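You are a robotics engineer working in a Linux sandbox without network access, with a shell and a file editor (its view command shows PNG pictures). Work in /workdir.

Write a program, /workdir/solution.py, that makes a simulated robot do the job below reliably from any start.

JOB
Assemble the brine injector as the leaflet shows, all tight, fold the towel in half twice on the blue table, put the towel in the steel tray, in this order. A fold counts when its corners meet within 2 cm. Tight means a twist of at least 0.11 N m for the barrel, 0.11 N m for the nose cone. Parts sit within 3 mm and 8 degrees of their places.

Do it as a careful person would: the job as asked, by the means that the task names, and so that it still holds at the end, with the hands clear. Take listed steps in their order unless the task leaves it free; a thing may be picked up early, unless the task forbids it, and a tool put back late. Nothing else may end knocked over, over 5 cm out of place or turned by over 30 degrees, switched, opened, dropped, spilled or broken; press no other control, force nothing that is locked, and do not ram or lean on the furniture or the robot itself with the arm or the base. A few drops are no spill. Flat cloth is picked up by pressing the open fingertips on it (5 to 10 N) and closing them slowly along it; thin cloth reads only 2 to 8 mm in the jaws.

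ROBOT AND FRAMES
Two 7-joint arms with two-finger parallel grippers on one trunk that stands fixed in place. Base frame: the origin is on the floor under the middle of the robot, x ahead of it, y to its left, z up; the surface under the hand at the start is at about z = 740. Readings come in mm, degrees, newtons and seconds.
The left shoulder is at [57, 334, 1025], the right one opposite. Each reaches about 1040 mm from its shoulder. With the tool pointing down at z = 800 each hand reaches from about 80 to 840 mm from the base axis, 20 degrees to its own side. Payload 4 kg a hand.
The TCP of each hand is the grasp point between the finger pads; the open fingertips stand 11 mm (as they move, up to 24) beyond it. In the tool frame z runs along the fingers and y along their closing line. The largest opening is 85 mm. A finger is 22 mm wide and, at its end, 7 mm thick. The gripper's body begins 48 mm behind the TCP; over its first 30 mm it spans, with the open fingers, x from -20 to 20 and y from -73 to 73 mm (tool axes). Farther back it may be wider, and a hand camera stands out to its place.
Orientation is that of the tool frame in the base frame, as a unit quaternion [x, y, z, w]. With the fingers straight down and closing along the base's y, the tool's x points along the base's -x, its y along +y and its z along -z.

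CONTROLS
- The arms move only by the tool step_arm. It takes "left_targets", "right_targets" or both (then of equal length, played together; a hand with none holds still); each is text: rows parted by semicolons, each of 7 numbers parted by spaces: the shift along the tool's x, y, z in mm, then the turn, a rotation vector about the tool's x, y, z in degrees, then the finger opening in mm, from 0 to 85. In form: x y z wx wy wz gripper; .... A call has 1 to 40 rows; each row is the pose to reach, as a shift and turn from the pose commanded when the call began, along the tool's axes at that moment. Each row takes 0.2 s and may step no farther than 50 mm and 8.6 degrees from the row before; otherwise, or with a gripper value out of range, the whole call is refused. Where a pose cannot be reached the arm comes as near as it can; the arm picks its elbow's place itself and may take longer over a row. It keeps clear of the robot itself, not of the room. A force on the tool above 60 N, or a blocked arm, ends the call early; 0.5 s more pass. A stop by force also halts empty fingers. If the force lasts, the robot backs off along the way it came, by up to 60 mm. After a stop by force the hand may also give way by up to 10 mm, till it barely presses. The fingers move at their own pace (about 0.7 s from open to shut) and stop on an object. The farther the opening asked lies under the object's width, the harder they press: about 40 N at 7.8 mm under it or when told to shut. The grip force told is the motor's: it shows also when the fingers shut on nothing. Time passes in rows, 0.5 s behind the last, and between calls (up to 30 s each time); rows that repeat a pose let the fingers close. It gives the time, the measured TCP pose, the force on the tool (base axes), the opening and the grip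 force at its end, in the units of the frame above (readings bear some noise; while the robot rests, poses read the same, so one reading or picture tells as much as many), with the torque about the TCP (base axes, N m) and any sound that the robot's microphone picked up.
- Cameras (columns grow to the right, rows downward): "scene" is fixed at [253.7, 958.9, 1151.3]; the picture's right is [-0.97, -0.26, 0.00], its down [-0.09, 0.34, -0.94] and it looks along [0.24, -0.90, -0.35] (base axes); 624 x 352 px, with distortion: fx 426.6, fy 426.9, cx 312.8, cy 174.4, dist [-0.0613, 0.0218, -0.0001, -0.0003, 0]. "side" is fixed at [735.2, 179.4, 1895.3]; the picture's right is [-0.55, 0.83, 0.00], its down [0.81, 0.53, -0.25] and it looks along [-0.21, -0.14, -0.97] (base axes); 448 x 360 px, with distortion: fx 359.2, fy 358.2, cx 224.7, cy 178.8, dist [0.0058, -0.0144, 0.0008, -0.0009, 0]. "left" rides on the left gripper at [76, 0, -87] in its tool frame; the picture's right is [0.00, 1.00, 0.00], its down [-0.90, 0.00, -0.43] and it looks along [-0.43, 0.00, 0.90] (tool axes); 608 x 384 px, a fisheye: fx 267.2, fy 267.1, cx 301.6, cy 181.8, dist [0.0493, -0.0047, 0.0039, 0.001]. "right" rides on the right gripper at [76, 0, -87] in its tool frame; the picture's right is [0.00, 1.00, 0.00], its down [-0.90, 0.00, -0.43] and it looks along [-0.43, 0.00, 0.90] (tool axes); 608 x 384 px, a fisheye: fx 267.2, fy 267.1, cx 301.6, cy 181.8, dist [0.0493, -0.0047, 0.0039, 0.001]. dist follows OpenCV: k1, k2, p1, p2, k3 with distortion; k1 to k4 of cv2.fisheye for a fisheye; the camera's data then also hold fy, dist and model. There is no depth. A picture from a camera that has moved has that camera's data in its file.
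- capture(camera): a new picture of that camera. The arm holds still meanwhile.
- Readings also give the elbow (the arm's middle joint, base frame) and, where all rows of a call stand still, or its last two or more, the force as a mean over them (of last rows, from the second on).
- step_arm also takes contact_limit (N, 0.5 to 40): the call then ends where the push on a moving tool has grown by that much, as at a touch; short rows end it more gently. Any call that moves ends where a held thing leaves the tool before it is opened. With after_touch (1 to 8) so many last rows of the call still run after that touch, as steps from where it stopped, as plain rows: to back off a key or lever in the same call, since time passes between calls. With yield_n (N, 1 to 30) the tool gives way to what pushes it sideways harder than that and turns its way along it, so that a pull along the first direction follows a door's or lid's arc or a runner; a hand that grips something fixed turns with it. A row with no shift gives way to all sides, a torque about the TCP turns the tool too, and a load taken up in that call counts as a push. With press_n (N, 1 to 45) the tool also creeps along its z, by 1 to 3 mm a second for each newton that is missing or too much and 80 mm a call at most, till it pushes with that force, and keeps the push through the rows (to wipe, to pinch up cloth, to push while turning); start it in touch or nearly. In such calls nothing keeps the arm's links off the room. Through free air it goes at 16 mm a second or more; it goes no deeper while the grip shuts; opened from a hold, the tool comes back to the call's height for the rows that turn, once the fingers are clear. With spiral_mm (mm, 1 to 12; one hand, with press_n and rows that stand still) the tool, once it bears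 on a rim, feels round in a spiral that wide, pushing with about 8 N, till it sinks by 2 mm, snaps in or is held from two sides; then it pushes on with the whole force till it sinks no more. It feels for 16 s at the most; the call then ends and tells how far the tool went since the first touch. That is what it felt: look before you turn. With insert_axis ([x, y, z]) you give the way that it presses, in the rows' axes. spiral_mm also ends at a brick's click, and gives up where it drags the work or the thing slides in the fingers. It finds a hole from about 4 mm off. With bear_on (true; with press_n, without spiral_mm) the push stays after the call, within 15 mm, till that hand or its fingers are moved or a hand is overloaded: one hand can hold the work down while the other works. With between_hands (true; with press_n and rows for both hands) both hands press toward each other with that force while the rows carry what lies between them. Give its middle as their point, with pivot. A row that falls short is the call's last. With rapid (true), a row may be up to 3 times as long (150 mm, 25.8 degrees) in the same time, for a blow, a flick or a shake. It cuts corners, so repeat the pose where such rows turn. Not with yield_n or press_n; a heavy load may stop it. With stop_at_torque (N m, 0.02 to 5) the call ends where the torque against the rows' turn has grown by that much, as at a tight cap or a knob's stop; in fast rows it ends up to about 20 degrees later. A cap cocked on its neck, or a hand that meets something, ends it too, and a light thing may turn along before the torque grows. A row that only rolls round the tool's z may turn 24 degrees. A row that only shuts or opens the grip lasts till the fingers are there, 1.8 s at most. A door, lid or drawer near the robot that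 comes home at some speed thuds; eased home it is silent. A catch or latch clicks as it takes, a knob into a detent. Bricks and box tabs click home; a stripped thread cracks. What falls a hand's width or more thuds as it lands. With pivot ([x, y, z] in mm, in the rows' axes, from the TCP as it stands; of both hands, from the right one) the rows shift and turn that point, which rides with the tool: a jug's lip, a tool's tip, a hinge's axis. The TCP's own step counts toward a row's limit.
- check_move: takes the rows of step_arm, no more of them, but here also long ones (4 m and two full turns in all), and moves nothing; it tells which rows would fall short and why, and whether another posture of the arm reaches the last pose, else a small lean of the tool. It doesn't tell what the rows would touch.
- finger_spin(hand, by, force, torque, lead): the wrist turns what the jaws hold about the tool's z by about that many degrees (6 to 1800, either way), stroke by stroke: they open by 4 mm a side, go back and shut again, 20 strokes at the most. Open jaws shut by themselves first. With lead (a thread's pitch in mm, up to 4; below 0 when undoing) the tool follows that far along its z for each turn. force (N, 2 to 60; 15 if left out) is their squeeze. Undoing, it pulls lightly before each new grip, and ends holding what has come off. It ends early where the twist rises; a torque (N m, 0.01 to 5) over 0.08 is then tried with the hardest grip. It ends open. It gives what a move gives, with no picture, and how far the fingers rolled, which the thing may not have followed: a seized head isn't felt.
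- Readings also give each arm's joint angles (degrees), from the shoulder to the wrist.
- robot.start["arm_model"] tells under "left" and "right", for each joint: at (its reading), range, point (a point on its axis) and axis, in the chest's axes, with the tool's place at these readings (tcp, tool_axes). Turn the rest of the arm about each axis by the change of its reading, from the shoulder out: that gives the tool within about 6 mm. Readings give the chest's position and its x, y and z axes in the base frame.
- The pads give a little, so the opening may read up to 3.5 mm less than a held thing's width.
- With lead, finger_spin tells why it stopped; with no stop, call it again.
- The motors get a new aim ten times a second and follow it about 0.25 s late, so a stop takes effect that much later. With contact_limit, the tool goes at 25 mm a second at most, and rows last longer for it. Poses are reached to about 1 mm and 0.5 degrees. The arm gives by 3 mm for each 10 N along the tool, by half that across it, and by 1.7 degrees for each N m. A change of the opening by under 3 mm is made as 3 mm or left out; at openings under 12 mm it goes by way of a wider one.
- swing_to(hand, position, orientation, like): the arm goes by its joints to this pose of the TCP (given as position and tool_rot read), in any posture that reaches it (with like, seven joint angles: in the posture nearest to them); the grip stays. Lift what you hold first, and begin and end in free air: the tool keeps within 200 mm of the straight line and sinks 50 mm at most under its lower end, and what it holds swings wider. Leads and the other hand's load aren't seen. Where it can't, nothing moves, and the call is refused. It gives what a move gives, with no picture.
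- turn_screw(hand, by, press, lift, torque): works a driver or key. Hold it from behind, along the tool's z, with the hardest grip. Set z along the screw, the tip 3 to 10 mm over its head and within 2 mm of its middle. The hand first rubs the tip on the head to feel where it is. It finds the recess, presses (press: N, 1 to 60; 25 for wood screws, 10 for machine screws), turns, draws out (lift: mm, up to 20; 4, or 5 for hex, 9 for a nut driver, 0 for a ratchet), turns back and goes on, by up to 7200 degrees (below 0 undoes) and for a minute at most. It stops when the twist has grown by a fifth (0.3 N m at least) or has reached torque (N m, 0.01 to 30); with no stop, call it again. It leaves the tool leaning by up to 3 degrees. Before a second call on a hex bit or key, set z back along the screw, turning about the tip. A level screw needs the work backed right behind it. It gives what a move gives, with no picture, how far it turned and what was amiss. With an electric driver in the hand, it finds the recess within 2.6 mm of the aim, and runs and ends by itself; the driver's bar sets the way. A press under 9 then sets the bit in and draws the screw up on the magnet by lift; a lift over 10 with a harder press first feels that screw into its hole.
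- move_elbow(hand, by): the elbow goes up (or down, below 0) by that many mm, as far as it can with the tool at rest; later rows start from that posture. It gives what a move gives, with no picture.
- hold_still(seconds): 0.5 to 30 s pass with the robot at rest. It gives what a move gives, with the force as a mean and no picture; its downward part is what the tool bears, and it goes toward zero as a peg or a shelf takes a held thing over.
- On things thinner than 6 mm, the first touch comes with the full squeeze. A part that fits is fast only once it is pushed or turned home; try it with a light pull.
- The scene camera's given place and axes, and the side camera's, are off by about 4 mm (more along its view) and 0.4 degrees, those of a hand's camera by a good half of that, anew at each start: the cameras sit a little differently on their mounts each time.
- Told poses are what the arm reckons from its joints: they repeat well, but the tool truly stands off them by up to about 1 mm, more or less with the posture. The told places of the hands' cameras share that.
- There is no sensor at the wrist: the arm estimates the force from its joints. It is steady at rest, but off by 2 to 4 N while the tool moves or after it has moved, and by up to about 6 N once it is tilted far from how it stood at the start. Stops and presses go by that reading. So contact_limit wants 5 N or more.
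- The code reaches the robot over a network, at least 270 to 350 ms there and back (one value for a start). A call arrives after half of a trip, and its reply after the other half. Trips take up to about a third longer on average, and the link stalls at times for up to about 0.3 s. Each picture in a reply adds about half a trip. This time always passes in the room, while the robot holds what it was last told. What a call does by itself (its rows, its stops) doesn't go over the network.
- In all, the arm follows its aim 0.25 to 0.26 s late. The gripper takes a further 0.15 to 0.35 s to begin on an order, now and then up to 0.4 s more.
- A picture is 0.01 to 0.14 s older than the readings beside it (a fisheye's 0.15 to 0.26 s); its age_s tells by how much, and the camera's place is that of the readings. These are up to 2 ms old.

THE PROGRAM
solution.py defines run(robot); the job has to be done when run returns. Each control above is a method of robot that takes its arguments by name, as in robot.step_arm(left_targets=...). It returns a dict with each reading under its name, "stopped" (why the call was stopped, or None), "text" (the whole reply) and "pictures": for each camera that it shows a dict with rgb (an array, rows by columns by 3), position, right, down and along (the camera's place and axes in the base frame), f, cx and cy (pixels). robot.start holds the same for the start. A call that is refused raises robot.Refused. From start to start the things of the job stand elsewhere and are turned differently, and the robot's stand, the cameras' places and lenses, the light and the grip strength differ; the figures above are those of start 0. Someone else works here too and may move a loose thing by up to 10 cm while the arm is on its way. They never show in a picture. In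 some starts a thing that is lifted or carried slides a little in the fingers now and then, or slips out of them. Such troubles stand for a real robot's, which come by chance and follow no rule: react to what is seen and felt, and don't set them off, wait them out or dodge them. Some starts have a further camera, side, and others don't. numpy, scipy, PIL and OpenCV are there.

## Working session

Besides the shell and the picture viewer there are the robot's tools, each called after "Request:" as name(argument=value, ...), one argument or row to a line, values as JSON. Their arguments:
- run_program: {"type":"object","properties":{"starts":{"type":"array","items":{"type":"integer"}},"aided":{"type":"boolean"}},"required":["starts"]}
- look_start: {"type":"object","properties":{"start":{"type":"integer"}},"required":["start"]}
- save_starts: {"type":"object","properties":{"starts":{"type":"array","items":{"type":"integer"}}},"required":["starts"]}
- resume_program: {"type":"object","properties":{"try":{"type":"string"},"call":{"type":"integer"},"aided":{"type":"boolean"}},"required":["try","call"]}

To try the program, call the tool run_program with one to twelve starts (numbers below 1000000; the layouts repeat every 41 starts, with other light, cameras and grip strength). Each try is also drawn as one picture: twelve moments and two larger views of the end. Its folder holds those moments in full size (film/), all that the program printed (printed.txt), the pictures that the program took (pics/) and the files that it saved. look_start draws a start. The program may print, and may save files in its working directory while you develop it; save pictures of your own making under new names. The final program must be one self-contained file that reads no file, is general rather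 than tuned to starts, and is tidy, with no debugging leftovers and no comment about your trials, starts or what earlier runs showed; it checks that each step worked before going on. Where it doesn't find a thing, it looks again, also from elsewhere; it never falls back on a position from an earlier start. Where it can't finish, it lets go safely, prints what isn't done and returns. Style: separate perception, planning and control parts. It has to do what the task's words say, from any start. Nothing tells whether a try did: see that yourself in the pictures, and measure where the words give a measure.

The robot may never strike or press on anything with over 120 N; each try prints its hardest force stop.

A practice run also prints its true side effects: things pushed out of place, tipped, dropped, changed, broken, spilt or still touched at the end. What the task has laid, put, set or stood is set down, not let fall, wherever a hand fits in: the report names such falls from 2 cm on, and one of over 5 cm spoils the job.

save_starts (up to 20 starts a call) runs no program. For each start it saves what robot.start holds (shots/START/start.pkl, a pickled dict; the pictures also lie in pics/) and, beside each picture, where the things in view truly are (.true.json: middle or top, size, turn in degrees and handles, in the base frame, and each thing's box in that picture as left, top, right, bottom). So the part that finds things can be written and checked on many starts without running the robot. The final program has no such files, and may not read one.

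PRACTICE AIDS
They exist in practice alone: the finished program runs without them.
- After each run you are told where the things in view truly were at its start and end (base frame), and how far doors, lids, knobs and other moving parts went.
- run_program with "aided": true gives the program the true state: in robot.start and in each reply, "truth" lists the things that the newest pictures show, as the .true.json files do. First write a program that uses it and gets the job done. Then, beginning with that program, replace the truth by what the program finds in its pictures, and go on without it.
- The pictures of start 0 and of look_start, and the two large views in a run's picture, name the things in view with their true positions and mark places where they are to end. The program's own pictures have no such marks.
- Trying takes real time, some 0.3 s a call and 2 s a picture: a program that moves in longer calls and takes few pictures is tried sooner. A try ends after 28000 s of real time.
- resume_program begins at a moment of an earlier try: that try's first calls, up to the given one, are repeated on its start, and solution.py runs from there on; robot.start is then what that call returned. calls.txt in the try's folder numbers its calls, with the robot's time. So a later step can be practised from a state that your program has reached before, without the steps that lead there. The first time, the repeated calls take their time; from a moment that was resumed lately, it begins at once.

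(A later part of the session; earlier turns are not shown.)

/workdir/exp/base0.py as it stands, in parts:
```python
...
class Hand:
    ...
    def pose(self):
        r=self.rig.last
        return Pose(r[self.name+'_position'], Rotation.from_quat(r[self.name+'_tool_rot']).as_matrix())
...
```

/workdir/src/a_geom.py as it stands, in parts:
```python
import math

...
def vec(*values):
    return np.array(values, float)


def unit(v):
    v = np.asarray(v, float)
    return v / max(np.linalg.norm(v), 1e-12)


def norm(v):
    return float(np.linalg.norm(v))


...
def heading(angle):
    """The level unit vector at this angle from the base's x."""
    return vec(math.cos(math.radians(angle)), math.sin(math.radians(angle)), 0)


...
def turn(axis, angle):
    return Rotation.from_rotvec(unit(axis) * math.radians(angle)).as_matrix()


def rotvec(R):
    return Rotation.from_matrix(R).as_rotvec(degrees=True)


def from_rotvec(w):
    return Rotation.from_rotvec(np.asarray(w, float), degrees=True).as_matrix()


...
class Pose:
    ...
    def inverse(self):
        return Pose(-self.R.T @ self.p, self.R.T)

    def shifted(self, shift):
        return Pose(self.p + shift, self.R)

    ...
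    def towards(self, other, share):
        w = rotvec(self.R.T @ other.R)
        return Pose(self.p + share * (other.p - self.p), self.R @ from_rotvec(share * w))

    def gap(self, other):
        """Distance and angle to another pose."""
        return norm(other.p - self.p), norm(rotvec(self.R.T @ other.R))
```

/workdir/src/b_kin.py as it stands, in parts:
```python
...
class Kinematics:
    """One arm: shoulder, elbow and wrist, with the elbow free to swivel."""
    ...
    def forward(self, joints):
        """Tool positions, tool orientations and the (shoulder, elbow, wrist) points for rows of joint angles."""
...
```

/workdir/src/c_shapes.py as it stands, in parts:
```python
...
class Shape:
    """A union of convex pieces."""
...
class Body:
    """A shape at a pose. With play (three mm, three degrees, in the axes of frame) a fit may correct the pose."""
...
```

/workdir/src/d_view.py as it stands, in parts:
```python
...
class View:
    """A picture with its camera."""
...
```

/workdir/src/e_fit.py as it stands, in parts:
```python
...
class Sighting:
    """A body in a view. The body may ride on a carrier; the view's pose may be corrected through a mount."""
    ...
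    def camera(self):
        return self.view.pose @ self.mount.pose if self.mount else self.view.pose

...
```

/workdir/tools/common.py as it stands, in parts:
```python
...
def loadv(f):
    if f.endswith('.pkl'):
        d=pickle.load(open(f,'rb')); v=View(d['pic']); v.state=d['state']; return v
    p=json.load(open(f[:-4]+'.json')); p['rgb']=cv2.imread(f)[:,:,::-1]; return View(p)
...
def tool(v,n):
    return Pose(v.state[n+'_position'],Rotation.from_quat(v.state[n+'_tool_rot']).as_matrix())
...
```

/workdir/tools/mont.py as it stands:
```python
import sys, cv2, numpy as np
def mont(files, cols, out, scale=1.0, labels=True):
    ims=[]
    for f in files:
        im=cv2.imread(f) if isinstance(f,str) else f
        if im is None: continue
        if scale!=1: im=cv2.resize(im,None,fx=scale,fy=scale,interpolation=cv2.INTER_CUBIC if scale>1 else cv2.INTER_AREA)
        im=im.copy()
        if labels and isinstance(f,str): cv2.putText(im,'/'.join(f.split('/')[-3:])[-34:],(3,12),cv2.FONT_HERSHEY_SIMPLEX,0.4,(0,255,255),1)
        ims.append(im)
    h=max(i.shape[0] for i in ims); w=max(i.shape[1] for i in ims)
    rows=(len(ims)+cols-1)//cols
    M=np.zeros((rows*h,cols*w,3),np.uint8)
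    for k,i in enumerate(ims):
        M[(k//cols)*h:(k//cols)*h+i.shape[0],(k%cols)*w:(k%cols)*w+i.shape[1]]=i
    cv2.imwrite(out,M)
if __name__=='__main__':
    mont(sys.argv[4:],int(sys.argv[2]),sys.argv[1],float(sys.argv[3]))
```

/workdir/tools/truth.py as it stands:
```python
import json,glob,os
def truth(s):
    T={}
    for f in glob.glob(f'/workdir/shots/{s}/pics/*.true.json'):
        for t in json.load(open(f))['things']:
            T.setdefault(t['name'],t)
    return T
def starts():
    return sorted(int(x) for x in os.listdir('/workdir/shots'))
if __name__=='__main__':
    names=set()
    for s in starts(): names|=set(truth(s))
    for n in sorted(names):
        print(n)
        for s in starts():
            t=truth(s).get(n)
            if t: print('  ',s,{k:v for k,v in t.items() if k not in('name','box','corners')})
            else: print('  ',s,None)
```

View /workdir/tmp/a.png

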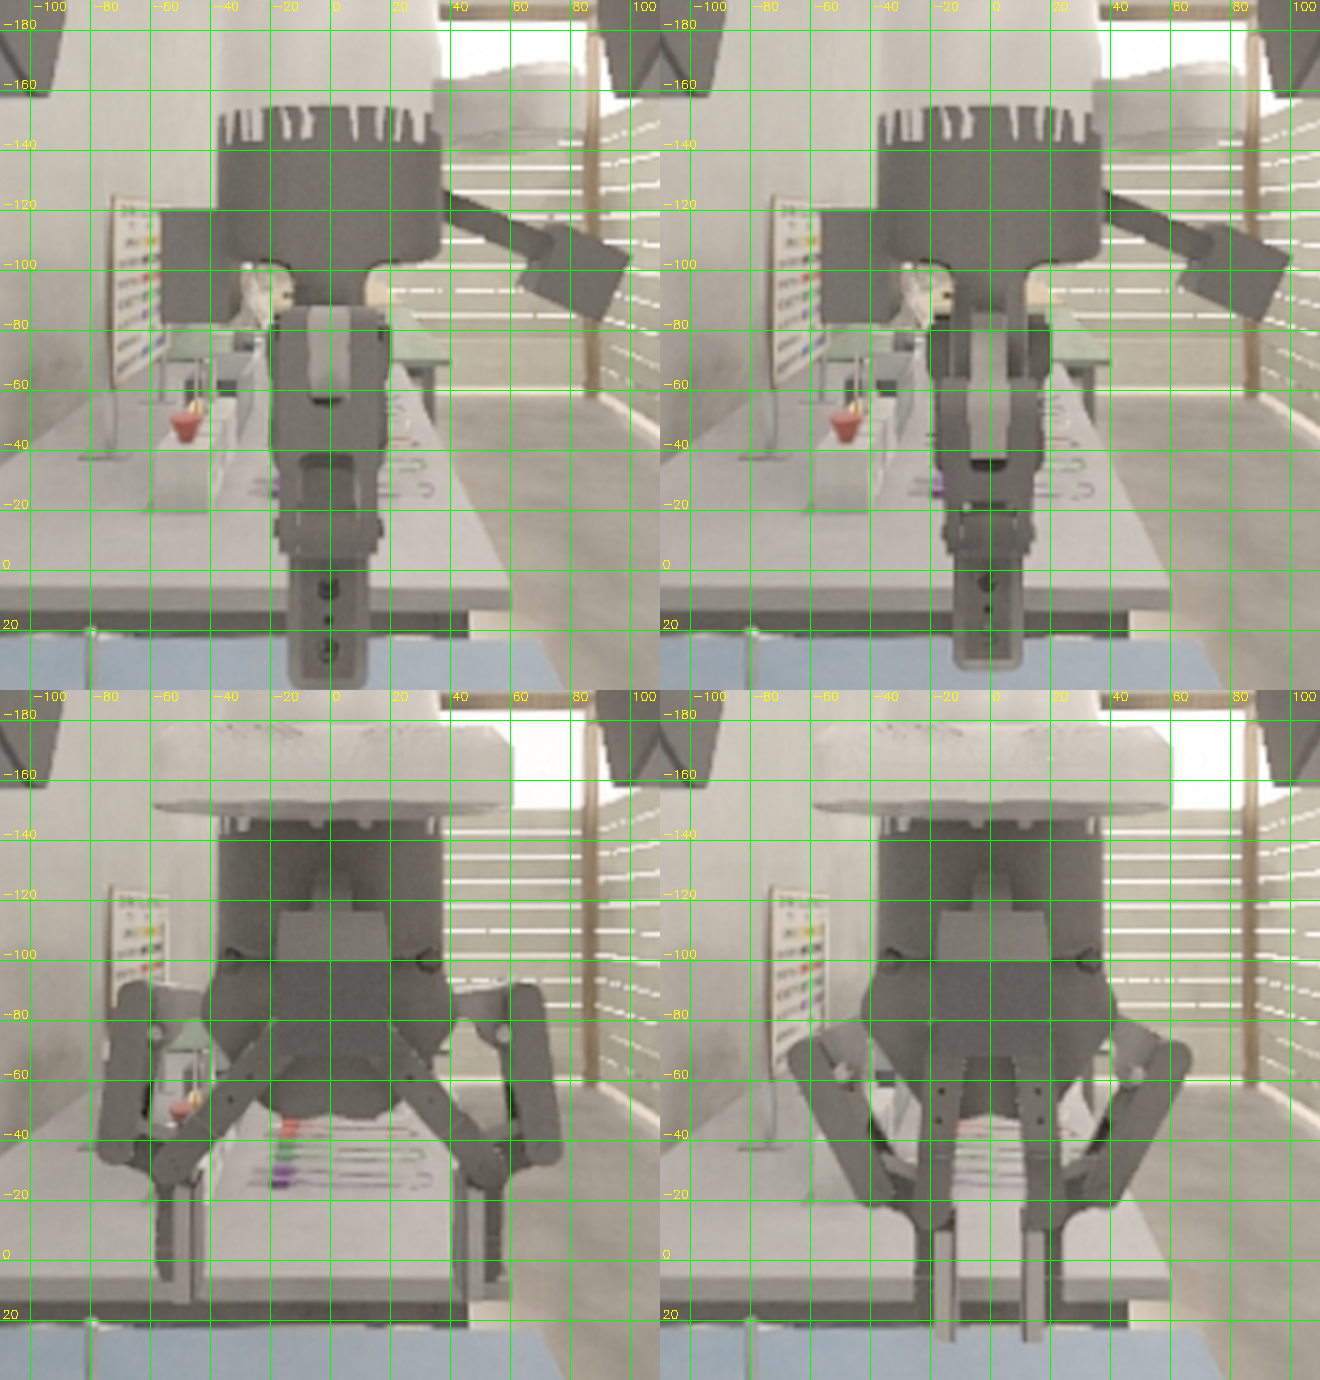

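```bash
cd /workdir && python -c "
import sys; sys.path.insert(0,'tools')
from common import *
from truth import *
np.set_printoptions(precision=2,suppress=True,linewidth=170)
for s in starts()[:6]:
    st=pickle.load(open(f'shots/{s}/start.pkl','rb'))
    for n in('left','right'):
        T=Pose(st[n+'_position'],Rotation.from_quat(st[n+'_tool_rot']).as_matrix()); v=View(st['pictures'][n]); M=T.inverse()@v.pose
        print(s,n,M.p,rotvec(M.R),v.focal,v.centre,end=' | ')
    print()
print(st['left_position'],st['left_tool_rot'],{k:v for k,v in st['pictures']['left'].items() if k!='rgb'})
rel={}
for s in starts():
    T=truth(s); c=np.array(T['blue table']['top'])
    for n,b in T.items():
        p=b.get('centre',b.get('top'))
        n={'steel tray':'tray'}.get(n,n)
        rel.setdefault(n,[]).append(list(np.array(p[:2])-c[:2])+[b.get('yaw',0)])
for n,a in rel.items(): a=np.array(a); print(n,len(a),a.min(0),a.max(0))
print(truth(2)['leaflet'])
print(np.array(rel['leaflet']))
"; sed -n 1,30p runs/002*/calls.txt | cut -c1-150
```

```text
0 left [ 76.33  -0.52 -86.75] [-20.07 -20.11  88.46] [267.2 267.1] [301.6 181.8] | 0 right [ 74.83  -0.5  -86.25] [-20.02 -20.07  88.48] [267.2 267.1] [301.6 181.8] | 
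1 left [ 75.9   -0.37 -86.9 ] [-20.02 -20.03  88.37] [267.2 267.1] [301.6 181.8] | 1 right [ 75.3   -0.18 -86.4 ] [-19.95 -20.06  88.44] [267.2 267.1] [301.6 181.8] | 
2 left [ 76.47   0.05 -86.75] [-20.09 -20.    88.42] [267.2 267.1] [301.6 181.8] | 2 right [ 75.4  -1.1 -86.4] [-20.   -20.01  88.44] [267.2 267.1] [301.6 181.8] | 
3 left [ 76.03   0.2  -87.15] [-19.95 -19.94  88.38] [267.2 267.1] [301.6 181.8] | 3 right [ 76.8  -1.1 -85.8] [-19.94 -20.01  88.48] [267.2 267.1] [301.6 181.8] | 
4 left [ 75.3  -0.9 -86.7] [-20.02 -19.99  88.39] [267.2 267.1] [301.6 181.8] | 4 right [ 74.7   0.8 -85.9] [-20.03 -19.99  88.39] [267.2 267.1] [301.6 181.8] | 
5 left [ 75.43  -0.55 -87.05] [-19.91 -19.99  88.45] [267.2 267.1] [301.6 181.8] | 5 right [ 75.1   0.6 -86.1] [-19.99 -19.99  88.41] [267.2 267.1] [301.6 181.8] | 
[453.4, 299.6, 1048.1] [-0.001, 1.0, 0.0, 0.001] {'position': array([ 377.8,  298.9, 1135. ]), 'right': array([-0.,  1., -0.]), 'down': array([0.9 , 0.  , 0.43]), 'along': array([ 0.43, -0.  , -0.9 ]), 'f': 267.2, 'cx': 301.6, 'cy': 181.8, 'fy': 267.1, 'dist': array([ 0.05, -0.  ,  0.  ,  0.  ]), 'model': 'fisheye', 'age_s': 0.242}
plunger 20 [-48. 375. -96.] [ 88. 493. -70.]
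dose collar 20 [-324.  186. -174.] [ 28. 519. 180.]
return spring 20 [-259.   88. -169.] [126. 559. 180.]
winged cap 20 [-311.  102. -152.] [-41. 550. 177.]
piston 20 [-313.  189. -156.] [107. 557. 165.]
barrel 20 [-331.  218. -178.] [ 65. 564. 133.]
nose cone 20 [-307.  143. -179.] [ 81. 566. 180.]
needle 20 [-111.  348.  -96.] [ 24. 440. -70.]
needle guard 20 [-316.  209. -143.] [  3. 521. 162.]
wide nozzle 20 [-312.  166. -178.] [123. 570. 169.]
towel 20 [-189.  -98.    0.] [-101.   18.    0.]
blue table 20 [  0.   0. -90.] [  0.   0. -90.]
tray 25 [-181. -421. -119.] [ -34. -268.  -65.]
drying board 20 [-173.  384.  -96.] [-37. 451. -70.]
leaflet 7 [ 104.  -15. -111.] [197. 187. -84.]
{'name': 'leaflet', 'centre': [785.0, -38.0, 873.0], 'size': [420.0, 193.0, 265.0], 'yaw': -105.0, 'tilt': 0, 'foot_top_z': [740.0, 1005.0], 'box': [190, 223, 348, 318]}
[[ 105.   37. -105.]
 [ 105.   75. -101.]
 [ 145.  187.  -87.]
 [ 193.  -15.  -86.]
 [ 197.  -11.  -84.]
 [ 149.   35. -111.]
 [ 104.   57.  -94.]]
1 2.3 s step_arm
2 2.8 s capture
3 5.2 s step_arm
4 5.6 s capture
5 7.5 s step_arm
6 7.8 s capture
7 9.7 s step_arm
8 10.1 s capture
9 11.9 s step_arm
10 12.3 s capture
11 14.4 s step_arm
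12 14.8 s capture
13 16.9 s step_arm
14 17.3 s capture
15 18.9 s step_arm
16 19.3 s capture
17 21.1 s step_arm
18 21.5 s capture
19 23.4 s step_arm
20 23.9 s capture
21 25.7 s step_arm
22 26.1 s capture
23 28.0 s step_arm
24 28.4 s capture
25 30.3 s step_arm
26 30.7 s capture
27 32.4 s step_arm
28 32.8 s capture
29 34.7 s step_arm
30 35.0 s capture
```

```bash
cd /workdir && python -c "
import sys; sys.path.insert(0,'tools')
from common import *
np.set_printoptions(precision=3,suppress=True,linewidth=170)
for f in sorted(glob.glob('runs/004*/v*.pkl'))[::2]+sorted(glob.glob('runs/003_start0/v*.pkl'))+sorted(glob.glob('runs/002*/v*.pkl'))[14:20]:
    v=loadv(f); n=f.split('_')[-2]; M=tool(v,n).inverse()@v.pose
    print(f[-28:],M.p,rotvec(M.R),v.state[n+'_tool_rot'])
st=pickle.load(open(f'shots/11/start.pkl','rb'))
for n in('left','right'):
    T=Pose(st[n+'_position'],Rotation.from_quat(st[n+'_tool_rot']).as_matrix()); v=View(st['pictures'][n]); M=T.inverse()@v.pose; print(M.p,rotvec(M.R))
print(pickle.load(open(f,'rb'))['pic']['right'].tolist(),pickle.load(open(f,'rb'))['pic']['position'].tolist())
"
```

```text
_start11/v001_left_stand.pkl [ 75.191  -0.526 -87.064] [-19.896 -20.04   88.352] [-0.084, 0.996, 0.001, 0.001]
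_start11/v003_left_stand.pkl [ 76.444  -0.34  -87.   ] [-19.933 -19.916  88.42 ] [0.866, -0.501, 0.0, 0.0]
_start11/v005_left_stand.pkl [ 75.504   0.356 -86.796] [-20.032 -19.991  88.311] [0.867, 0.498, -0.003, 0.0]
_start11/v007_left_stand.pkl [ 75.458   0.065 -86.886] [-19.876 -20.156  88.345] [-0.083, 0.981, 0.017, 0.176]
_start11/v009_left_stand.pkl [ 76.646   0.179 -86.686] [-20.021 -19.873  88.391] [0.966, 0.0, 0.259, -0.003]
_start11/v011_left_stand.pkl [ 75.282   0.489 -87.095] [-20.114 -20.023  88.376] [0.689, 0.692, 0.152, -0.153]
4_start11/v013_left_fing.pkl [ 76.124  -0.734 -86.647] [-19.913 -19.936  88.354] [-0.699, 0.703, -0.094, -0.092]
4_start11/v015_left_fing.pkl [ 76.027  -0.733 -86.673] [-19.911 -19.938  88.355] [-0.699, 0.703, -0.094, -0.092]
4_start11/v017_left_fing.pkl [ 76.027  -0.733 -86.673] [-19.912 -19.938  88.357] [-0.699, 0.703, -0.094, -0.092]
_start11/v019_right_grip.pkl [ 75.832  -0.199 -85.837] [-19.93  -19.989  88.336] [0.6, -0.599, -0.375, -0.374]
_start11/v021_right_grip.pkl [ 75.832  -0.199 -85.837] [-19.929 -19.989  88.333] [0.6, -0.599, -0.375, -0.374]
_start11/v023_right_grip.pkl [ 75.832  -0.199 -85.837] [-19.934 -19.984  88.335] [0.6, -0.599, -0.375, -0.374]
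03_start0/v001_right_top.pkl [ 75.3     0.022 -86.2  ] [-20.051 -20.248  88.353] [0.001, 1.0, 0.001, 0.0]
003_start0/v002_left_pre.pkl [ 76.187   0.254 -87.397] [-20.019 -20.109  88.467] [-0.441, 0.898, -0.001, -0.001]
/003_start0/v003_left_up.pkl [ 76.237   0.099 -86.66 ] [-19.995 -20.173  88.373] [-0.441, 0.897, -0.001, -0.002]
_start11/v015_right_leaf.pkl [ 75.805   0.338 -86.131] [-20.006 -20.04   88.322] [-0.034, 0.965, 0.009, 0.259]
_start11/v016_right_leaf.pkl [ 75.94    0.905 -86.457] [-19.989 -20.149  88.415] [-0.034, 0.966, 0.011, 0.255]
_start11/v017_left_parts.pkl [ 75.548   0.176 -86.999] [-20.036 -20.109  88.369] [-0.001, 1.0, -0.001, -0.002]
_start11/v018_left_parts.pkl [ 75.179  -0.265 -86.681] [-19.913 -20.133  88.381] [0.001, 0.996, 0.0, 0.09]
_start11/v019_left_parts.pkl [ 74.558   0.169 -86.958] [-20.021 -20.039  88.44 ] [0.498, 0.867, 0.002, 0.032]
_start11/v020_left_parts.pkl [ 75.201  -0.397 -86.799] [-19.982 -20.031  88.503] [-0.001, 1.0, -0.002, 0.0]
[ 75.248  -0.523 -86.499] [-20.016 -20.144  88.416]
[ 75.428   0.872 -86.049] [-19.91  -20.083  88.358]
[0.0003, 1.0, -0.0041] [520.3, 269.6, 979.4]
```

```bash
cd /workdir && cat > tmp/ba2.py <<'E'
import sys,time; sys.path.insert(0,'tools')
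from common import *
tc=loadv('shots/11/pics/000_left.png').table_colour
def lv(f):
    d=pickle.load(open(f,'rb')); v=View(d['pic'],tc); v.state=d['state']; return v
V=[lv(f) for f in sorted(glob.glob('runs/004*/v*stand.pkl'))]
def stand(d):
    P=[Box((d[0],-d[2],0),(d[1],d[2],d[3]))]
    for sx in(-1,1):
        for sy in(-1,1): P.append(Box((sx*d[4],sy*d[6],d[3]),(sx*d[5],sy*d[7],d[8])))
    return Shape(*P)
I=Pose(np.zeros(3))
CAM=Pose(vec(76,0,-87),from_rotvec([-20,-20.03,88.4]))
hid=Shape(Box((-20,40,-80),(20,78,11)),Box((-20,-40,-80),(20,-78,11)),Box((-20,-45,-100),(20,45,-45)))
for mode in(0,1):
    if mode:
        for v in V: v.pose=tool(v,'left')@CAM
    B=Body(stand([-70,40,55,12,8.6,16.1,22,42,82.5]),Pose(vec(629,119,740)),(5,5,0.7,0.1,0.1,3),colour='white')
    M=Body(None,I,(2,2,2,.25,.25,.25),frame=I)
    S=[Sighting(v,B,mount=M,hiding=[Body(hid,tool(v,'left'))],spacing=2,weight=0.3) for v in V]
    print(mode,fit(S,(8,6,4,2.5,2,1.5)),B.pose.p,rotvec(B.pose.R),M.pose.p,rotvec(M.pose.R))
    B.play*=0; D=[]
    for s in S:
        s.mount=Body(None,M.pose,(2,2,2,0.001,0.001,0.001),frame=I); fit([s],(2,2,1.5)); d=s.mount.pose.p-M.pose.p; D.append(d); print(d,s.view.pose.R@d,round(s.support,2))
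    print(np.std(D,0))
E
python tmp/ba2.py
```

```text
0 0.8611682631957555 [629.7  119.66 739.04] [-0.05  0.05  0.23] [ 2.07  2.61 -1.92] [-0.01  0.11 -0.11]
[0.03 0.01 0.25] [ 0.11  0.05 -0.23] 0.9
[0.17 0.15 0.54] [ 0.03  0.4  -0.42] 0.89
[-0.21  0.33  0.41] [-0.06  0.52 -0.22] 0.94
[ 0.14 -0.2  -0.25] [ 0.26 -0.14  0.18] 0.93
[-0.02  0.01  0.14] [-0.05 -0.05 -0.13] 0.95
[ 0.   -0.21  0.13] [-0.05  0.13 -0.21] 0.91
[-0.45  0.46 -0.26] [ 0.2  -0.42  0.51] 0.81
[-0.09  0.18 -1.16] [-0.27 -0.64  0.95] 0.89
[ 0.65 -0.54  0.44] [ 0.57 -0.65 -0.39] 0.92
[0.28 0.18 0.72] [-0.28  0.19 -0.72] 0.93
[-0.15 -0.12 -0.71] [-0.15  0.12  0.71] 0.94
[0.27 0.27 0.54]
1 0.8424931231484009 [629.06 120.29 739.3 ] [-0.03  0.04  0.24] [ 1.92  2.86 -2.02] [-0.01  0.16 -0.15]
[-0.01 -0.07  0.13] [-0.01 -0.01 -0.15] 0.9
[0.32 0.27 0.97] [ 0.05  0.73 -0.76] 0.89
[-0.17  0.07  0.39] [ 0.03  0.29 -0.32] 0.94
[ 0.04 -0.31 -0.04] [ 0.31 -0.04 -0.05] 0.94
[-0.34  0.03  0.31] [-0.37  0.03 -0.26] 0.94
[ 0.16 -0.01  0.16] [ 0.17  0.   -0.15] 0.91
[-0.22  0.47 -0.36] [ 0.1  -0.21  0.59] 0.81
[-0.11 -0.   -1.01] [-0.27 -0.68  0.71] 0.89
[ 0.68 -1.25  0.25] [ 1.27 -0.68 -0.15] 0.92
[0.41 0.08 0.6 ] [-0.41  0.09 -0.6 ] 0.93
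[ 0.01 -0.01 -0.64] [0.01 0.02 0.64] 0.94
[0.29 0.42 0.54]
```

```bash
cd /workdir && cat > src/c_shapes.py <<'E'


def spaced(low, high, step):
    """Evenly spaced values from low to high, at most a step apart."""
    return np.linspace(low, high, int(math.ceil(abs(high - low) / step)) + 1)


def lattice(*axes):
    return np.stack(np.meshgrid(*axes, indexing="ij"), -1).reshape(-1, len(axes)).astype(float)


class Box:
    def __init__(self, low, high):
        self.low, self.high = np.minimum(low, high).astype(float), np.maximum(low, high).astype(float)
        self.vertices = lattice(*zip(self.low, self.high))

    def distance(self, points):
        q = np.abs(points - (self.low + self.high) / 2) - (self.high - self.low) / 2
        return np.linalg.norm(np.maximum(q, 0), axis=-1) + np.minimum(q.max(-1), 0)

    def samples(self, step):
        return lattice(*(spaced(low, high, step) for low, high in zip(self.low, self.high)))


class Lathe:
    """A convex solid of revolution about z, given by (radius, height) rings."""

    CIRCLE = np.array([heading(a) for a in np.arange(0, 360, 7.5)])

    def __init__(self, *rings, at=(0.0, 0.0)):
        self.radii, self.heights = np.array(rings, float).T
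        self.at = vec(*at, 0)
        self.vertices = np.concatenate([self.at + r * self.CIRCLE + z * Z for r, z in rings])

    def distance(self, points):
        q = points - self.at
        radial = np.hypot(q[..., 0], q[..., 1]) - np.interp(q[..., 2], self.heights, self.radii)
        axial = np.maximum(self.heights[0] - q[..., 2], q[..., 2] - self.heights[-1])
        return np.hypot(np.maximum(radial, 0), np.maximum(axial, 0)) + np.minimum(np.maximum(radial, axial), 0)

    def samples(self, step):
        return np.concatenate([self.at + np.interp(z, self.heights, self.radii) * self.CIRCLE[::6] + z * Z
                               for z in spaced(self.heights[0], self.heights[-1], step)])


class Shape:
    """A union of convex pieces."""

    def __init__(self, *pieces):
        self.pieces = pieces
        self.vertices = np.concatenate([piece.vertices for piece in pieces])
        low, high = self.vertices.min(0), self.vertices.max(0)
        self.middle, self.height = (low + high) / 2, high[2]
        self.extent = np.linalg.norm(self.vertices - self.middle, axis=1).max()

    def distance(self, points):
        return np.min([piece.distance(points) for piece in self.pieces], axis=0)

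    def samples(self, step=10.0):
        return np.concatenate([piece.samples(step) for piece in self.pieces])


class Body:
    """A shape at a pose. With play (three mm, three degrees, in the axes of frame) a fit may correct the pose."""

    def __init__(self, shape, pose, play=(0,) * 6, frame=None, colour=None):
        self.shape, self.pose, self.colour = shape, pose, colour
        self.play = np.array(play, float)
        self.frame = frame or Pose(pose @ shape.middle)

    @property
    def middle(self):
        return self.pose @ self.shape.middle

    @property
    def axis(self):
        return self.pose.R[:, 2]

    def distance(self, points):
        return self.shape.distance(self.pose.inverse() @ points)

    def at(self, pose, play=(0,) * 6, frame=None):
        return Body(self.shape, pose, play, frame, self.colour)
E
cat > src/h_plan.py <<'E'


# ---------------------------------------------------------------------------
# Planning: room for the arms
# ---------------------------------------------------------------------------

def hand_balls(opening):
    """The hand as rows of (x, y, z, radius) in the tool frame."""
    half, tip = opening / 2, fingertip(opening)
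    knuckle = np.linspace((16, -80), (half + 8, tip - 42), 4)
    coupler = np.linspace((half + 25, tip - 47), (57 + opening / 10, -68 - opening / 5), 3)
    side = np.concatenate([
        lattice((-11, -5.5, 0, 5.5, 11), (half, half + 6.8), [tip], [0]),
        lattice((-7.8, -2.6, 2.6, 7.8), [half + 3.4], tip - vec(4, 10, 17, 25, 33), [3.4]),
        lattice((-4, 4), [half + 7], tip - vec(11.5, 19, 27, 35), [5.5]),
        lattice((-6, 6), half + vec(9, 16, 25), [tip - 43], [8]),
        [(x, y, z, 6) for x in (-13, 0, 13) for y, z in knuckle],
        [(x, y, z, 9) for x in (-5, 5) for y, z in coupler],
        [(0, 10, -64, 16), (0, 24, -82, 21), (52, 27, -155, 22)]])
    middle = [(0, 0, -64, 16), (0, 0, -126, 43), (0, 0, -165, 42), (0, 0, -205, 48), (0, 0, -255, 48),
              (0, 0, -309, 52), (82, 0, -99, 26), (55, 0, -112, 18), (52, 0, -155, 22)]
    return np.concatenate([side, side * [1, -1, 1, 1], middle])


def placed(balls, p, R):
    """The balls at each of several poses."""
    centres = np.einsum("pij,nj->pni", R, balls[:, :3]) + p[:, None]
    return np.concatenate([centres, np.broadcast_to(balls[:, 3:], centres.shape[:2] + (1,))], -1)


def placed_at(balls, poses):
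    return placed(balls, np.array([pose.p for pose in poses]), np.array([pose.R for pose in poses]))


def link_balls(skeleton):
    """Upper arm and forearm as balls, for rows of (shoulder, elbow, wrist)."""
    shares = np.linspace(0.2, 1, 6)[:, None]
    centres = np.concatenate([skeleton[:, [i]] + shares * (skeleton[:, [i + 1]] - skeleton[:, [i]]) for i in (0, 1)], 1)
    return np.concatenate([centres, np.full(centres.shape[:2] + (1,), 58.0)], -1)


def gaps(balls, bodies, limit=50.0):
    """Each ball's distance from the nearest of the bodies, up to a limit."""
    result = np.full(balls.shape[:-1], limit)
    for body in bodies:
        near = np.linalg.norm(balls[..., :3] - body.middle, axis=-1) < body.shape.extent + balls[..., 3] + limit
        if near.any():
            result[near] = np.minimum(result[near], body.distance(balls[near][:, :3]) - balls[near][:, 3])
    return result


class Arm:
    """One arm as last read. Its load is a body in the tool frame; its mount corrects the camera's told pose."""

    def __init__(self, start, name):
        self.name, self.kinematics = name, Kinematics(start, name)
        self.opening, self.load, self.mount = 85.0, None, Pose(np.zeros(3))
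        self.read(start)

    def read(self, reply):
        self.pose = Pose(reply[self.name + "_position"], Rotation.from_quat(reply[self.name + "_tool_rot"]).as_matrix())
        self.joints = np.array(reply[self.name + "_joint angles"], float)
        self.force = np.array(reply[self.name + "_ft_force"], float)
        self.width = float(reply[self.name + "_gripper_width"])

    def balls(self):
        """The hand and its load in the tool frame."""
        hand = hand_balls(self.width)
        if self.load is None:
            return hand
        points = self.load.pose @ self.load.shape.samples(14)
        return np.concatenate([hand, np.pad(points, ((0, 0), (0, 1)))])

    def bulk(self):
        """The whole arm where it is, coarsely."""
        hand = np.concatenate([hand_balls(self.width)[-8:], lattice([0], (-40, 40), (-60, -5), [32])])
        skeleton = self.kinematics.forward(self.joints)[2]
        return np.concatenate([placed_at(hand, [self.pose])[0], link_balls(skeleton)[0]])


class Planner:
    """Finds postures and ways for the arms among the things that are known."""

    MARGIN = 28.0

    def __init__(self, arms, things):
        self.arms, self.things = arms, things

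    def obstacles(self, *ignoring):
        return [body for name, body in self.things.items() if name not in ignoring]

    def room(self, arm, balls, *ignoring):
        """For each placing of the balls, their least distance from the things and from the other arm."""
        other = next(a for a in self.arms if a is not arm).bulk()
        coarse = balls[:, (balls[0, :, 3] > 15) | (np.arange(balls.shape[1]) % 9 == 0)]
        apart = np.linalg.norm(coarse[:, :, None, :3] - other[:, :3], axis=-1) - coarse[..., 3:] - other[:, 3]
        return np.minimum(gaps(balls, self.obstacles(*ignoring)).min(-1), apart.min((1, 2)))

    def postures(self, arm, poses):
        """For each pose the best posture whose links stay clear, and its cost."""
        joints, cost = arm.kinematics.postures(poses)
        cost = cost + np.abs(joints - arm.joints).max(-1) / 200
        rows, order = np.arange(len(poses)), np.argsort(cost, axis=1)
        best, least = joints[rows, order[:, 0]], np.full(len(poses), np.inf)
        for rank in (0, 3, 6, 10, 15):
            pending = rows[np.isinf(least) & np.isfinite(cost[rows, order[:, rank]])]
            if len(pending):
                tried = joints[pending, order[pending, rank]]
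                clear = self.room(arm, link_balls(arm.kinematics.forward(tried)[2])) > 15
                best[pending[clear]] = tried[clear]
                least[pending[clear]] = cost[pending[clear], order[pending[clear], rank]]
        return best, least

    def swing_is_clear(self, arm, start, end):
        """Whether the way through the joints between two (pose, joints) keeps the margin, bar at its ends."""
        shares = spaced(0, 1, 4 / max(np.abs(end[1] - start[1]).max(), 16))[:, None]
        p, R, skeleton = arm.kinematics.forward(start[1] + shares * (end[1] - start[1]))
        p = p + (1 - shares) * (start[0].p - p[0]) + shares * (end[0].p - p[-1])
        balls = np.concatenate([placed(arm.balls(), p, R), link_balls(skeleton)], 1)
        room = self.room(arm, balls)
        needed = np.full(len(room), self.MARGIN)
        for i in (0, -1):
            moved = np.linalg.norm(balls[:, :-12, :3] - balls[i, :-12, :3], axis=-1).max(1)
            needed = np.minimum(needed, room[i] - 2 + 0.15 * np.maximum(moved - 25, 0))
        return bool((room >= needed).all())

    def ways_out(self, arm, pose, joints):
        """(length, pose, joints) of stops higher up that the arm can swing to from this pose."""
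        inward = unit((arm.kinematics.shoulder - pose.p) * [1, 1, 0])
        shifts = [lift * way for lift in (50, 110, 180, 260) for way in (Z, Z + 0.6 * inward, Z - pose.R[:, 2] / 2)]
        shifts += [lift * (Z + 1.5 * inward) for lift in (60, 130)]
        poses = [pose.shifted(shift) for shift in shifts]
        options, cost = arm.kinematics.postures(poses)
        cost = cost + np.abs(options - joints).max(-1) / 8
        stops = [(norm(shift), high, q[c.argmin()]) for shift, high, q, c in zip(shifts, poses, options, cost)
                 if np.isfinite(c.min()) and np.abs(q[c.argmin()] - joints).max() < 60]
        return [(0.0, pose, joints)] + [s for s in stops if self.swing_is_clear(arm, (pose, joints), s[1:])]

    def route(self, arm, goal, posture):
        """Stops (pose, joints) that lead to the goal, or None."""
        start, end = (arm.pose, arm.joints), (goal, posture)
        if self.swing_is_clear(arm, start, end):
            return self.split(arm, start, end)
        pairs = itertools.product(self.ways_out(arm, *start), self.ways_out(arm, *end))
        for up, over in sorted(pairs, key=lambda pair: sum(stop[0] + 40 * (stop[0] > 0) for stop in pair)):
            if self.swing_is_clear(arm, up[1:], over[1:]):
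                return [up[1:]] * (up[0] > 0) + self.split(arm, up[1:], over[1:]) + [end] * (over[0] > 0)
        return None

    def split(self, arm, start, end):
        """Stops along a swing, so that no piece strays far from its straight line."""
        joints = np.linspace(start[1], end[1], 9)
        p, R, _ = arm.kinematics.forward(joints)
        stray = np.linalg.norm(p - np.linspace(p[0], p[-1], 9), axis=1).max()
        if stray < 150 and p[:, 2].min() > min(p[0, 2], p[-1, 2]) - 35:
            return [end]
        middle = (Pose(p[4], R[4]), joints[4])
        return self.split(arm, start, middle) + self.split(arm, middle, end)

    def best_of(self, arm, poses, costs=0.0, margin=15.0):
        """The cheapest of these poses that the arm can take, as (pose, joints), or None."""
        joints, cost = self.postures(arm, poses)
        cost = cost + costs
        usable = np.flatnonzero(np.isfinite(cost))
        if not len(usable):
            return None
        room = self.room(arm, placed_at(arm.balls(), [poses[i] for i in usable]))
        cost = np.where(room > margin, cost[usable] + np.maximum(1 - room / 40, 0), np.inf)
        best = usable[cost.argmin()]
        return (poses[best], joints[best]) if np.isfinite(cost.min()) else None
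E
cat > src/i_control.py <<'E'


# ---------------------------------------------------------------------------
# Control: moves and pictures
# ---------------------------------------------------------------------------

class Trouble(Exception):
    """A step did not go as planned."""


class Rig:
    """The robot, with its two arms and what is known of the things round it."""

    def __init__(self, robot):
        self.robot, self.reply = robot, robot.start
        self.left, self.right = self.arms = Arm(robot.start, "left"), Arm(robot.start, "right")
        self.things = {"table": TABLE}
        self.planner = Planner(self.arms, self.things)
        self.table_colours = {}

    def call(self, control, **arguments):
        try:
            self.reply = getattr(self.robot, control)(**arguments)
        except self.robot.Refused as refusal:
            raise Trouble(f"{control} was refused: {refusal}") from None
        for arm in self.arms:
            arm.read(self.reply)
        return self.reply["stopped"]

    def view(self, arm, picture):
        view = View(picture, self.table_colours.get(arm.name))
        self.table_colours.setdefault(arm.name, view.table_colour)
        view.pose = view.pose @ arm.mount
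        view.hiding = [Body(hand_shape(a.width), a.pose) for a in self.arms]
        return view

    def look(self, arm):
        return self.view(arm, self.robot.capture(camera=arm.name)["pictures"][arm.name])

    def play(self, tracks, **options):
        """Run rows of (pose, opening), given for each arm that moves. Returns why they were stopped, or None."""
        for first in range(0, len(next(iter(tracks.values()))), 40):
            targets = {}
            for arm, track in tracks.items():
                rows = [(arm.pose.inverse() @ pose, opening) for pose, opening in track[first:first + 40]]
                arm.opening = rows[-1][1]
                targets[arm.name + "_targets"] = "; ".join(
                    " ".join(f"{value:.2f}" for value in (*step.p, *rotvec(step.R), opening)) for step, opening in rows)
            stopped = self.call("step_arm", **targets, **options)
            if stopped:
                return stopped
        return None

    def lines(self, goals, step=35.0, rest=1, **options):
        """Move each arm straight to its goal, all in the same time."""
        count = max(1, *(math.ceil(max(arm.pose.gap(goal) / vec(step, 7.5))) for arm, goal in goals.items()))
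        shares = [min(i / count, 1) for i in range(1, count + rest + 1)]
        return self.play({arm: [(arm.pose.towards(goal, share), arm.opening) for share in shares]
                          for arm, goal in goals.items()}, **options)

    def line(self, arm, goal, **options):
        return self.lines({arm: goal}, **options)

    def shift(self, arm, shift, **options):
        return self.line(arm, arm.pose.shifted(shift), **options)

    def feel(self, arm, goal, step=1.5, limit=6.0):
        """Move slowly towards the goal; tells whether something was touched on the way."""
        return bool(self.line(arm, goal, step=step, rest=0, contact_limit=limit))

    def set_opening(self, arm, opening, pace=85.0):
        count = max(1, math.ceil(abs(opening - arm.opening) / pace))
        self.play({arm: [(arm.pose, value) for value in np.linspace(arm.opening, opening, count + 1)[1:]]})

    def travel(self, arm, goal, posture=None):
        """Go through free air to a pose, round whatever is known to stand in the way."""
        if posture is None:
            joints, cost = self.planner.postures(arm, [goal])
            if np.isinf(cost[0]):
                raise Trouble(f"the {arm.name} arm does not reach {goal.p.round()}")
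            posture = joints[0]
        stops = self.planner.route(arm, goal, posture)
        if stops is None:
            raise Trouble(f"the {arm.name} arm has no clear way to {goal.p.round()}")
        for pose, joints in stops:
            stopped = self.call("swing_to", hand=arm.name, position=pose.p.tolist(), like=joints.tolist(),
                                orientation=Rotation.from_matrix(pose.R).as_quat().tolist())
            if stopped:
                raise Trouble(f"the {arm.name} arm was stopped on its way: {stopped}")
E
cat > src/c_things.py <<'E'


# ---------------------------------------------------------------------------
# The hand and the things of the job. Parts are given upright, as assembled, with z = 0 at their lower end.
# ---------------------------------------------------------------------------

TABLE_Z = 740.0
CAMERA = Pose(vec(76, 0, -87), turn(Y, -25.73) @ turn(Z, 90))


def fingertip(opening):
    """How far the fingertips stand beyond the TCP."""
    return math.sqrt(57.15 ** 2 - (opening / 2 - 5.4) ** 2) - 32.5


def hand_shape(opening):
    """The parts of a hand that can hide things from a camera."""
    half, tip = opening / 2, fingertip(opening)
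    sides = [box for s in (-1, 1) for box in (
        Box((-11.5, s * half, tip - 38), (11.5, s * (half + 7.5), tip + 0.5)),
        Box((-9.5, s * half, tip - 38), (9.5, s * (half + 13), tip - 6)),
        Box((-19, s * half, tip - 62), (19, s * (half + 34), tip - 35)))]
    return Shape(*sides, Box((-20, -45, -100), (20, 45, -47)), Lathe((45, -310), (40, -100)),
                 Box((62, -20, -118), (100, 20, -92)))


def on_table(x, y, yaw=0.0):
    return Pose(vec(x, y, TABLE_Z), turn(Z, yaw))


TABLE = Body(Shape(Box((-1500, -1500, -200), (1500, 1500, 0))), on_table(0, 0))
STAND = Shape(Box((-70, -55, 0), (40, 55, 12)),
              *(Box((8.6 * i, 22 * j, 12), (16.1 * i, 42 * j, 82.5)) for i in (-1, 1) for j in (-1, 1)))
BOARD = Shape(Box((-155, -60, 0), (155, 60, 10)))
SHAPES = {
    "plunger": Shape(Box((-8, -28, 0), (8, 28, 16)), Lathe((4, 16), (4, 119))),
    "dose collar": Shape(Lathe((10.5, 0), (10.5, 14))),
    "return spring": Shape(Lathe((7, 0), (7, 28))),
    "winged cap": Shape(Lathe((18, 0), (18, 5)), Lathe((13, 5), (13, 15)),
                        Box((-8, 18, 0), (8, 40, 15)), Box((-8, -18, 0), (8, -40, 15))),
    "piston": Shape(Lathe((13, 0), (13, 16), (10, 19))),
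    "barrel": Shape(Lathe((16.5, 0), (16.5, 80))),
    "nose cone": Shape(Lathe((20.5, 0), (20.5, 14), (4, 24)), Lathe((3.5, 24), (3.5, 32))),
    "needle": Shape(Lathe((7, 0), (7, 16), (2, 21)), Lathe((1.75, 20), (1.75, 62))),
    "needle guard": Shape(Lathe((7, 0), (7, 51), (5, 53))),
    "wide nozzle": Shape(Lathe((7.5, 0), (7.5, 22), (3.3, 26)), Lathe((3.3, 24), (3.3, 40))),
}
E
sed -i 's/^import math$/import itertools\nimport math/' src/a_geom.py
python -c "
import sys; sys.path.insert(0,'tools')
from common import *
print(rotvec(CAMERA.R), CAMERA.R, [round(fingertip(w),2) for w in (85,40,21,0)], len(hand_balls(30)))
"; python tools/mont.py tmp/a.png 4 0.8 shots/{1,3,4,5,6,7,9,12}/pics/000_scene.png
```

```text
[-20.18 -20.18  88.35] [[ 0.   -0.9  -0.43]
 [ 1.    0.    0.  ]
 [ 0.   -0.43  0.9 ]] [10.97, 22.75, 24.42, 24.39] 139
```

View /workdir/tmp/a.png

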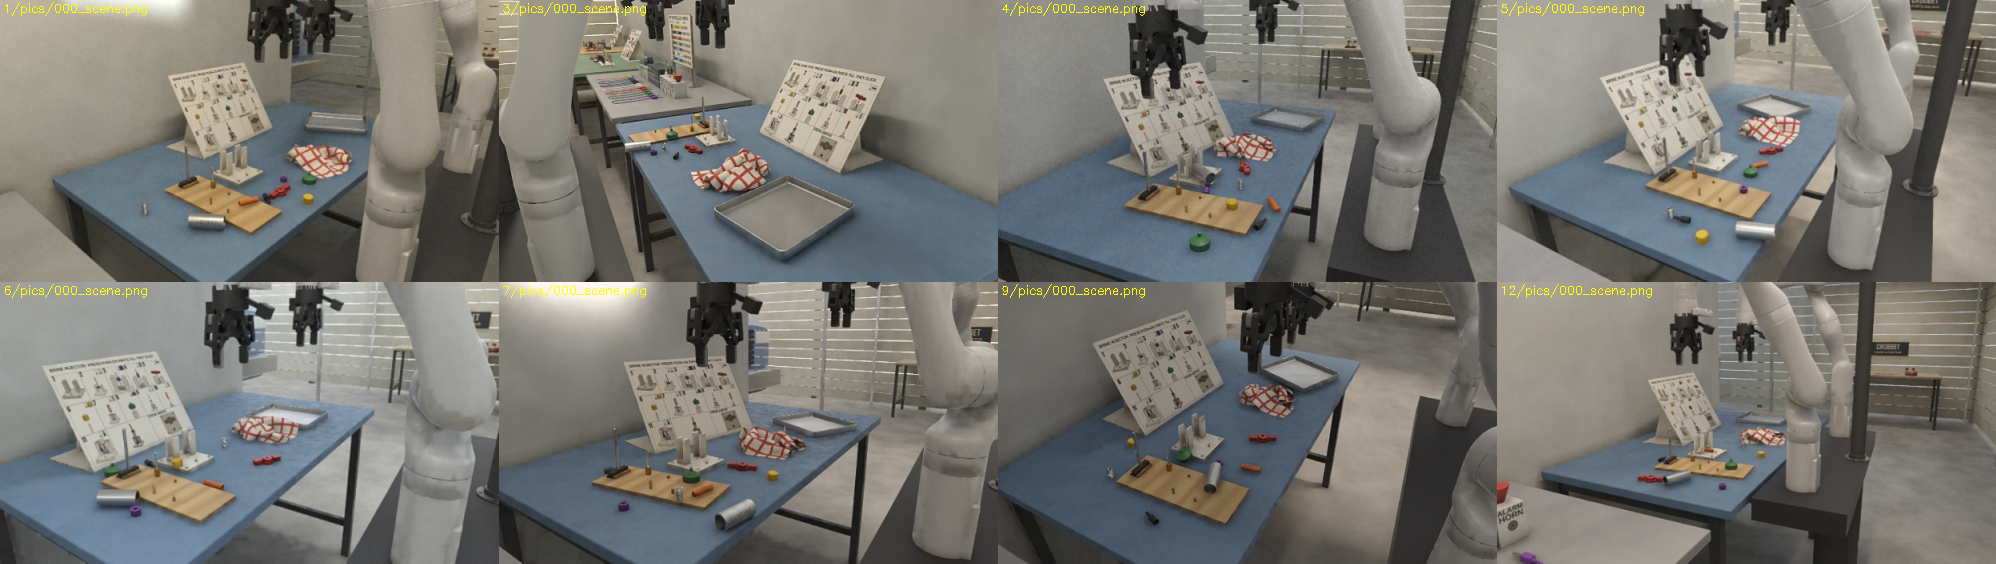

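```bash
cd /workdir && python tools/mont.py tmp/a.png 4 0.8 shots/{3,4,7,9,12,17}/pics/000_{right,left}.png
```

```text
(no output)
```

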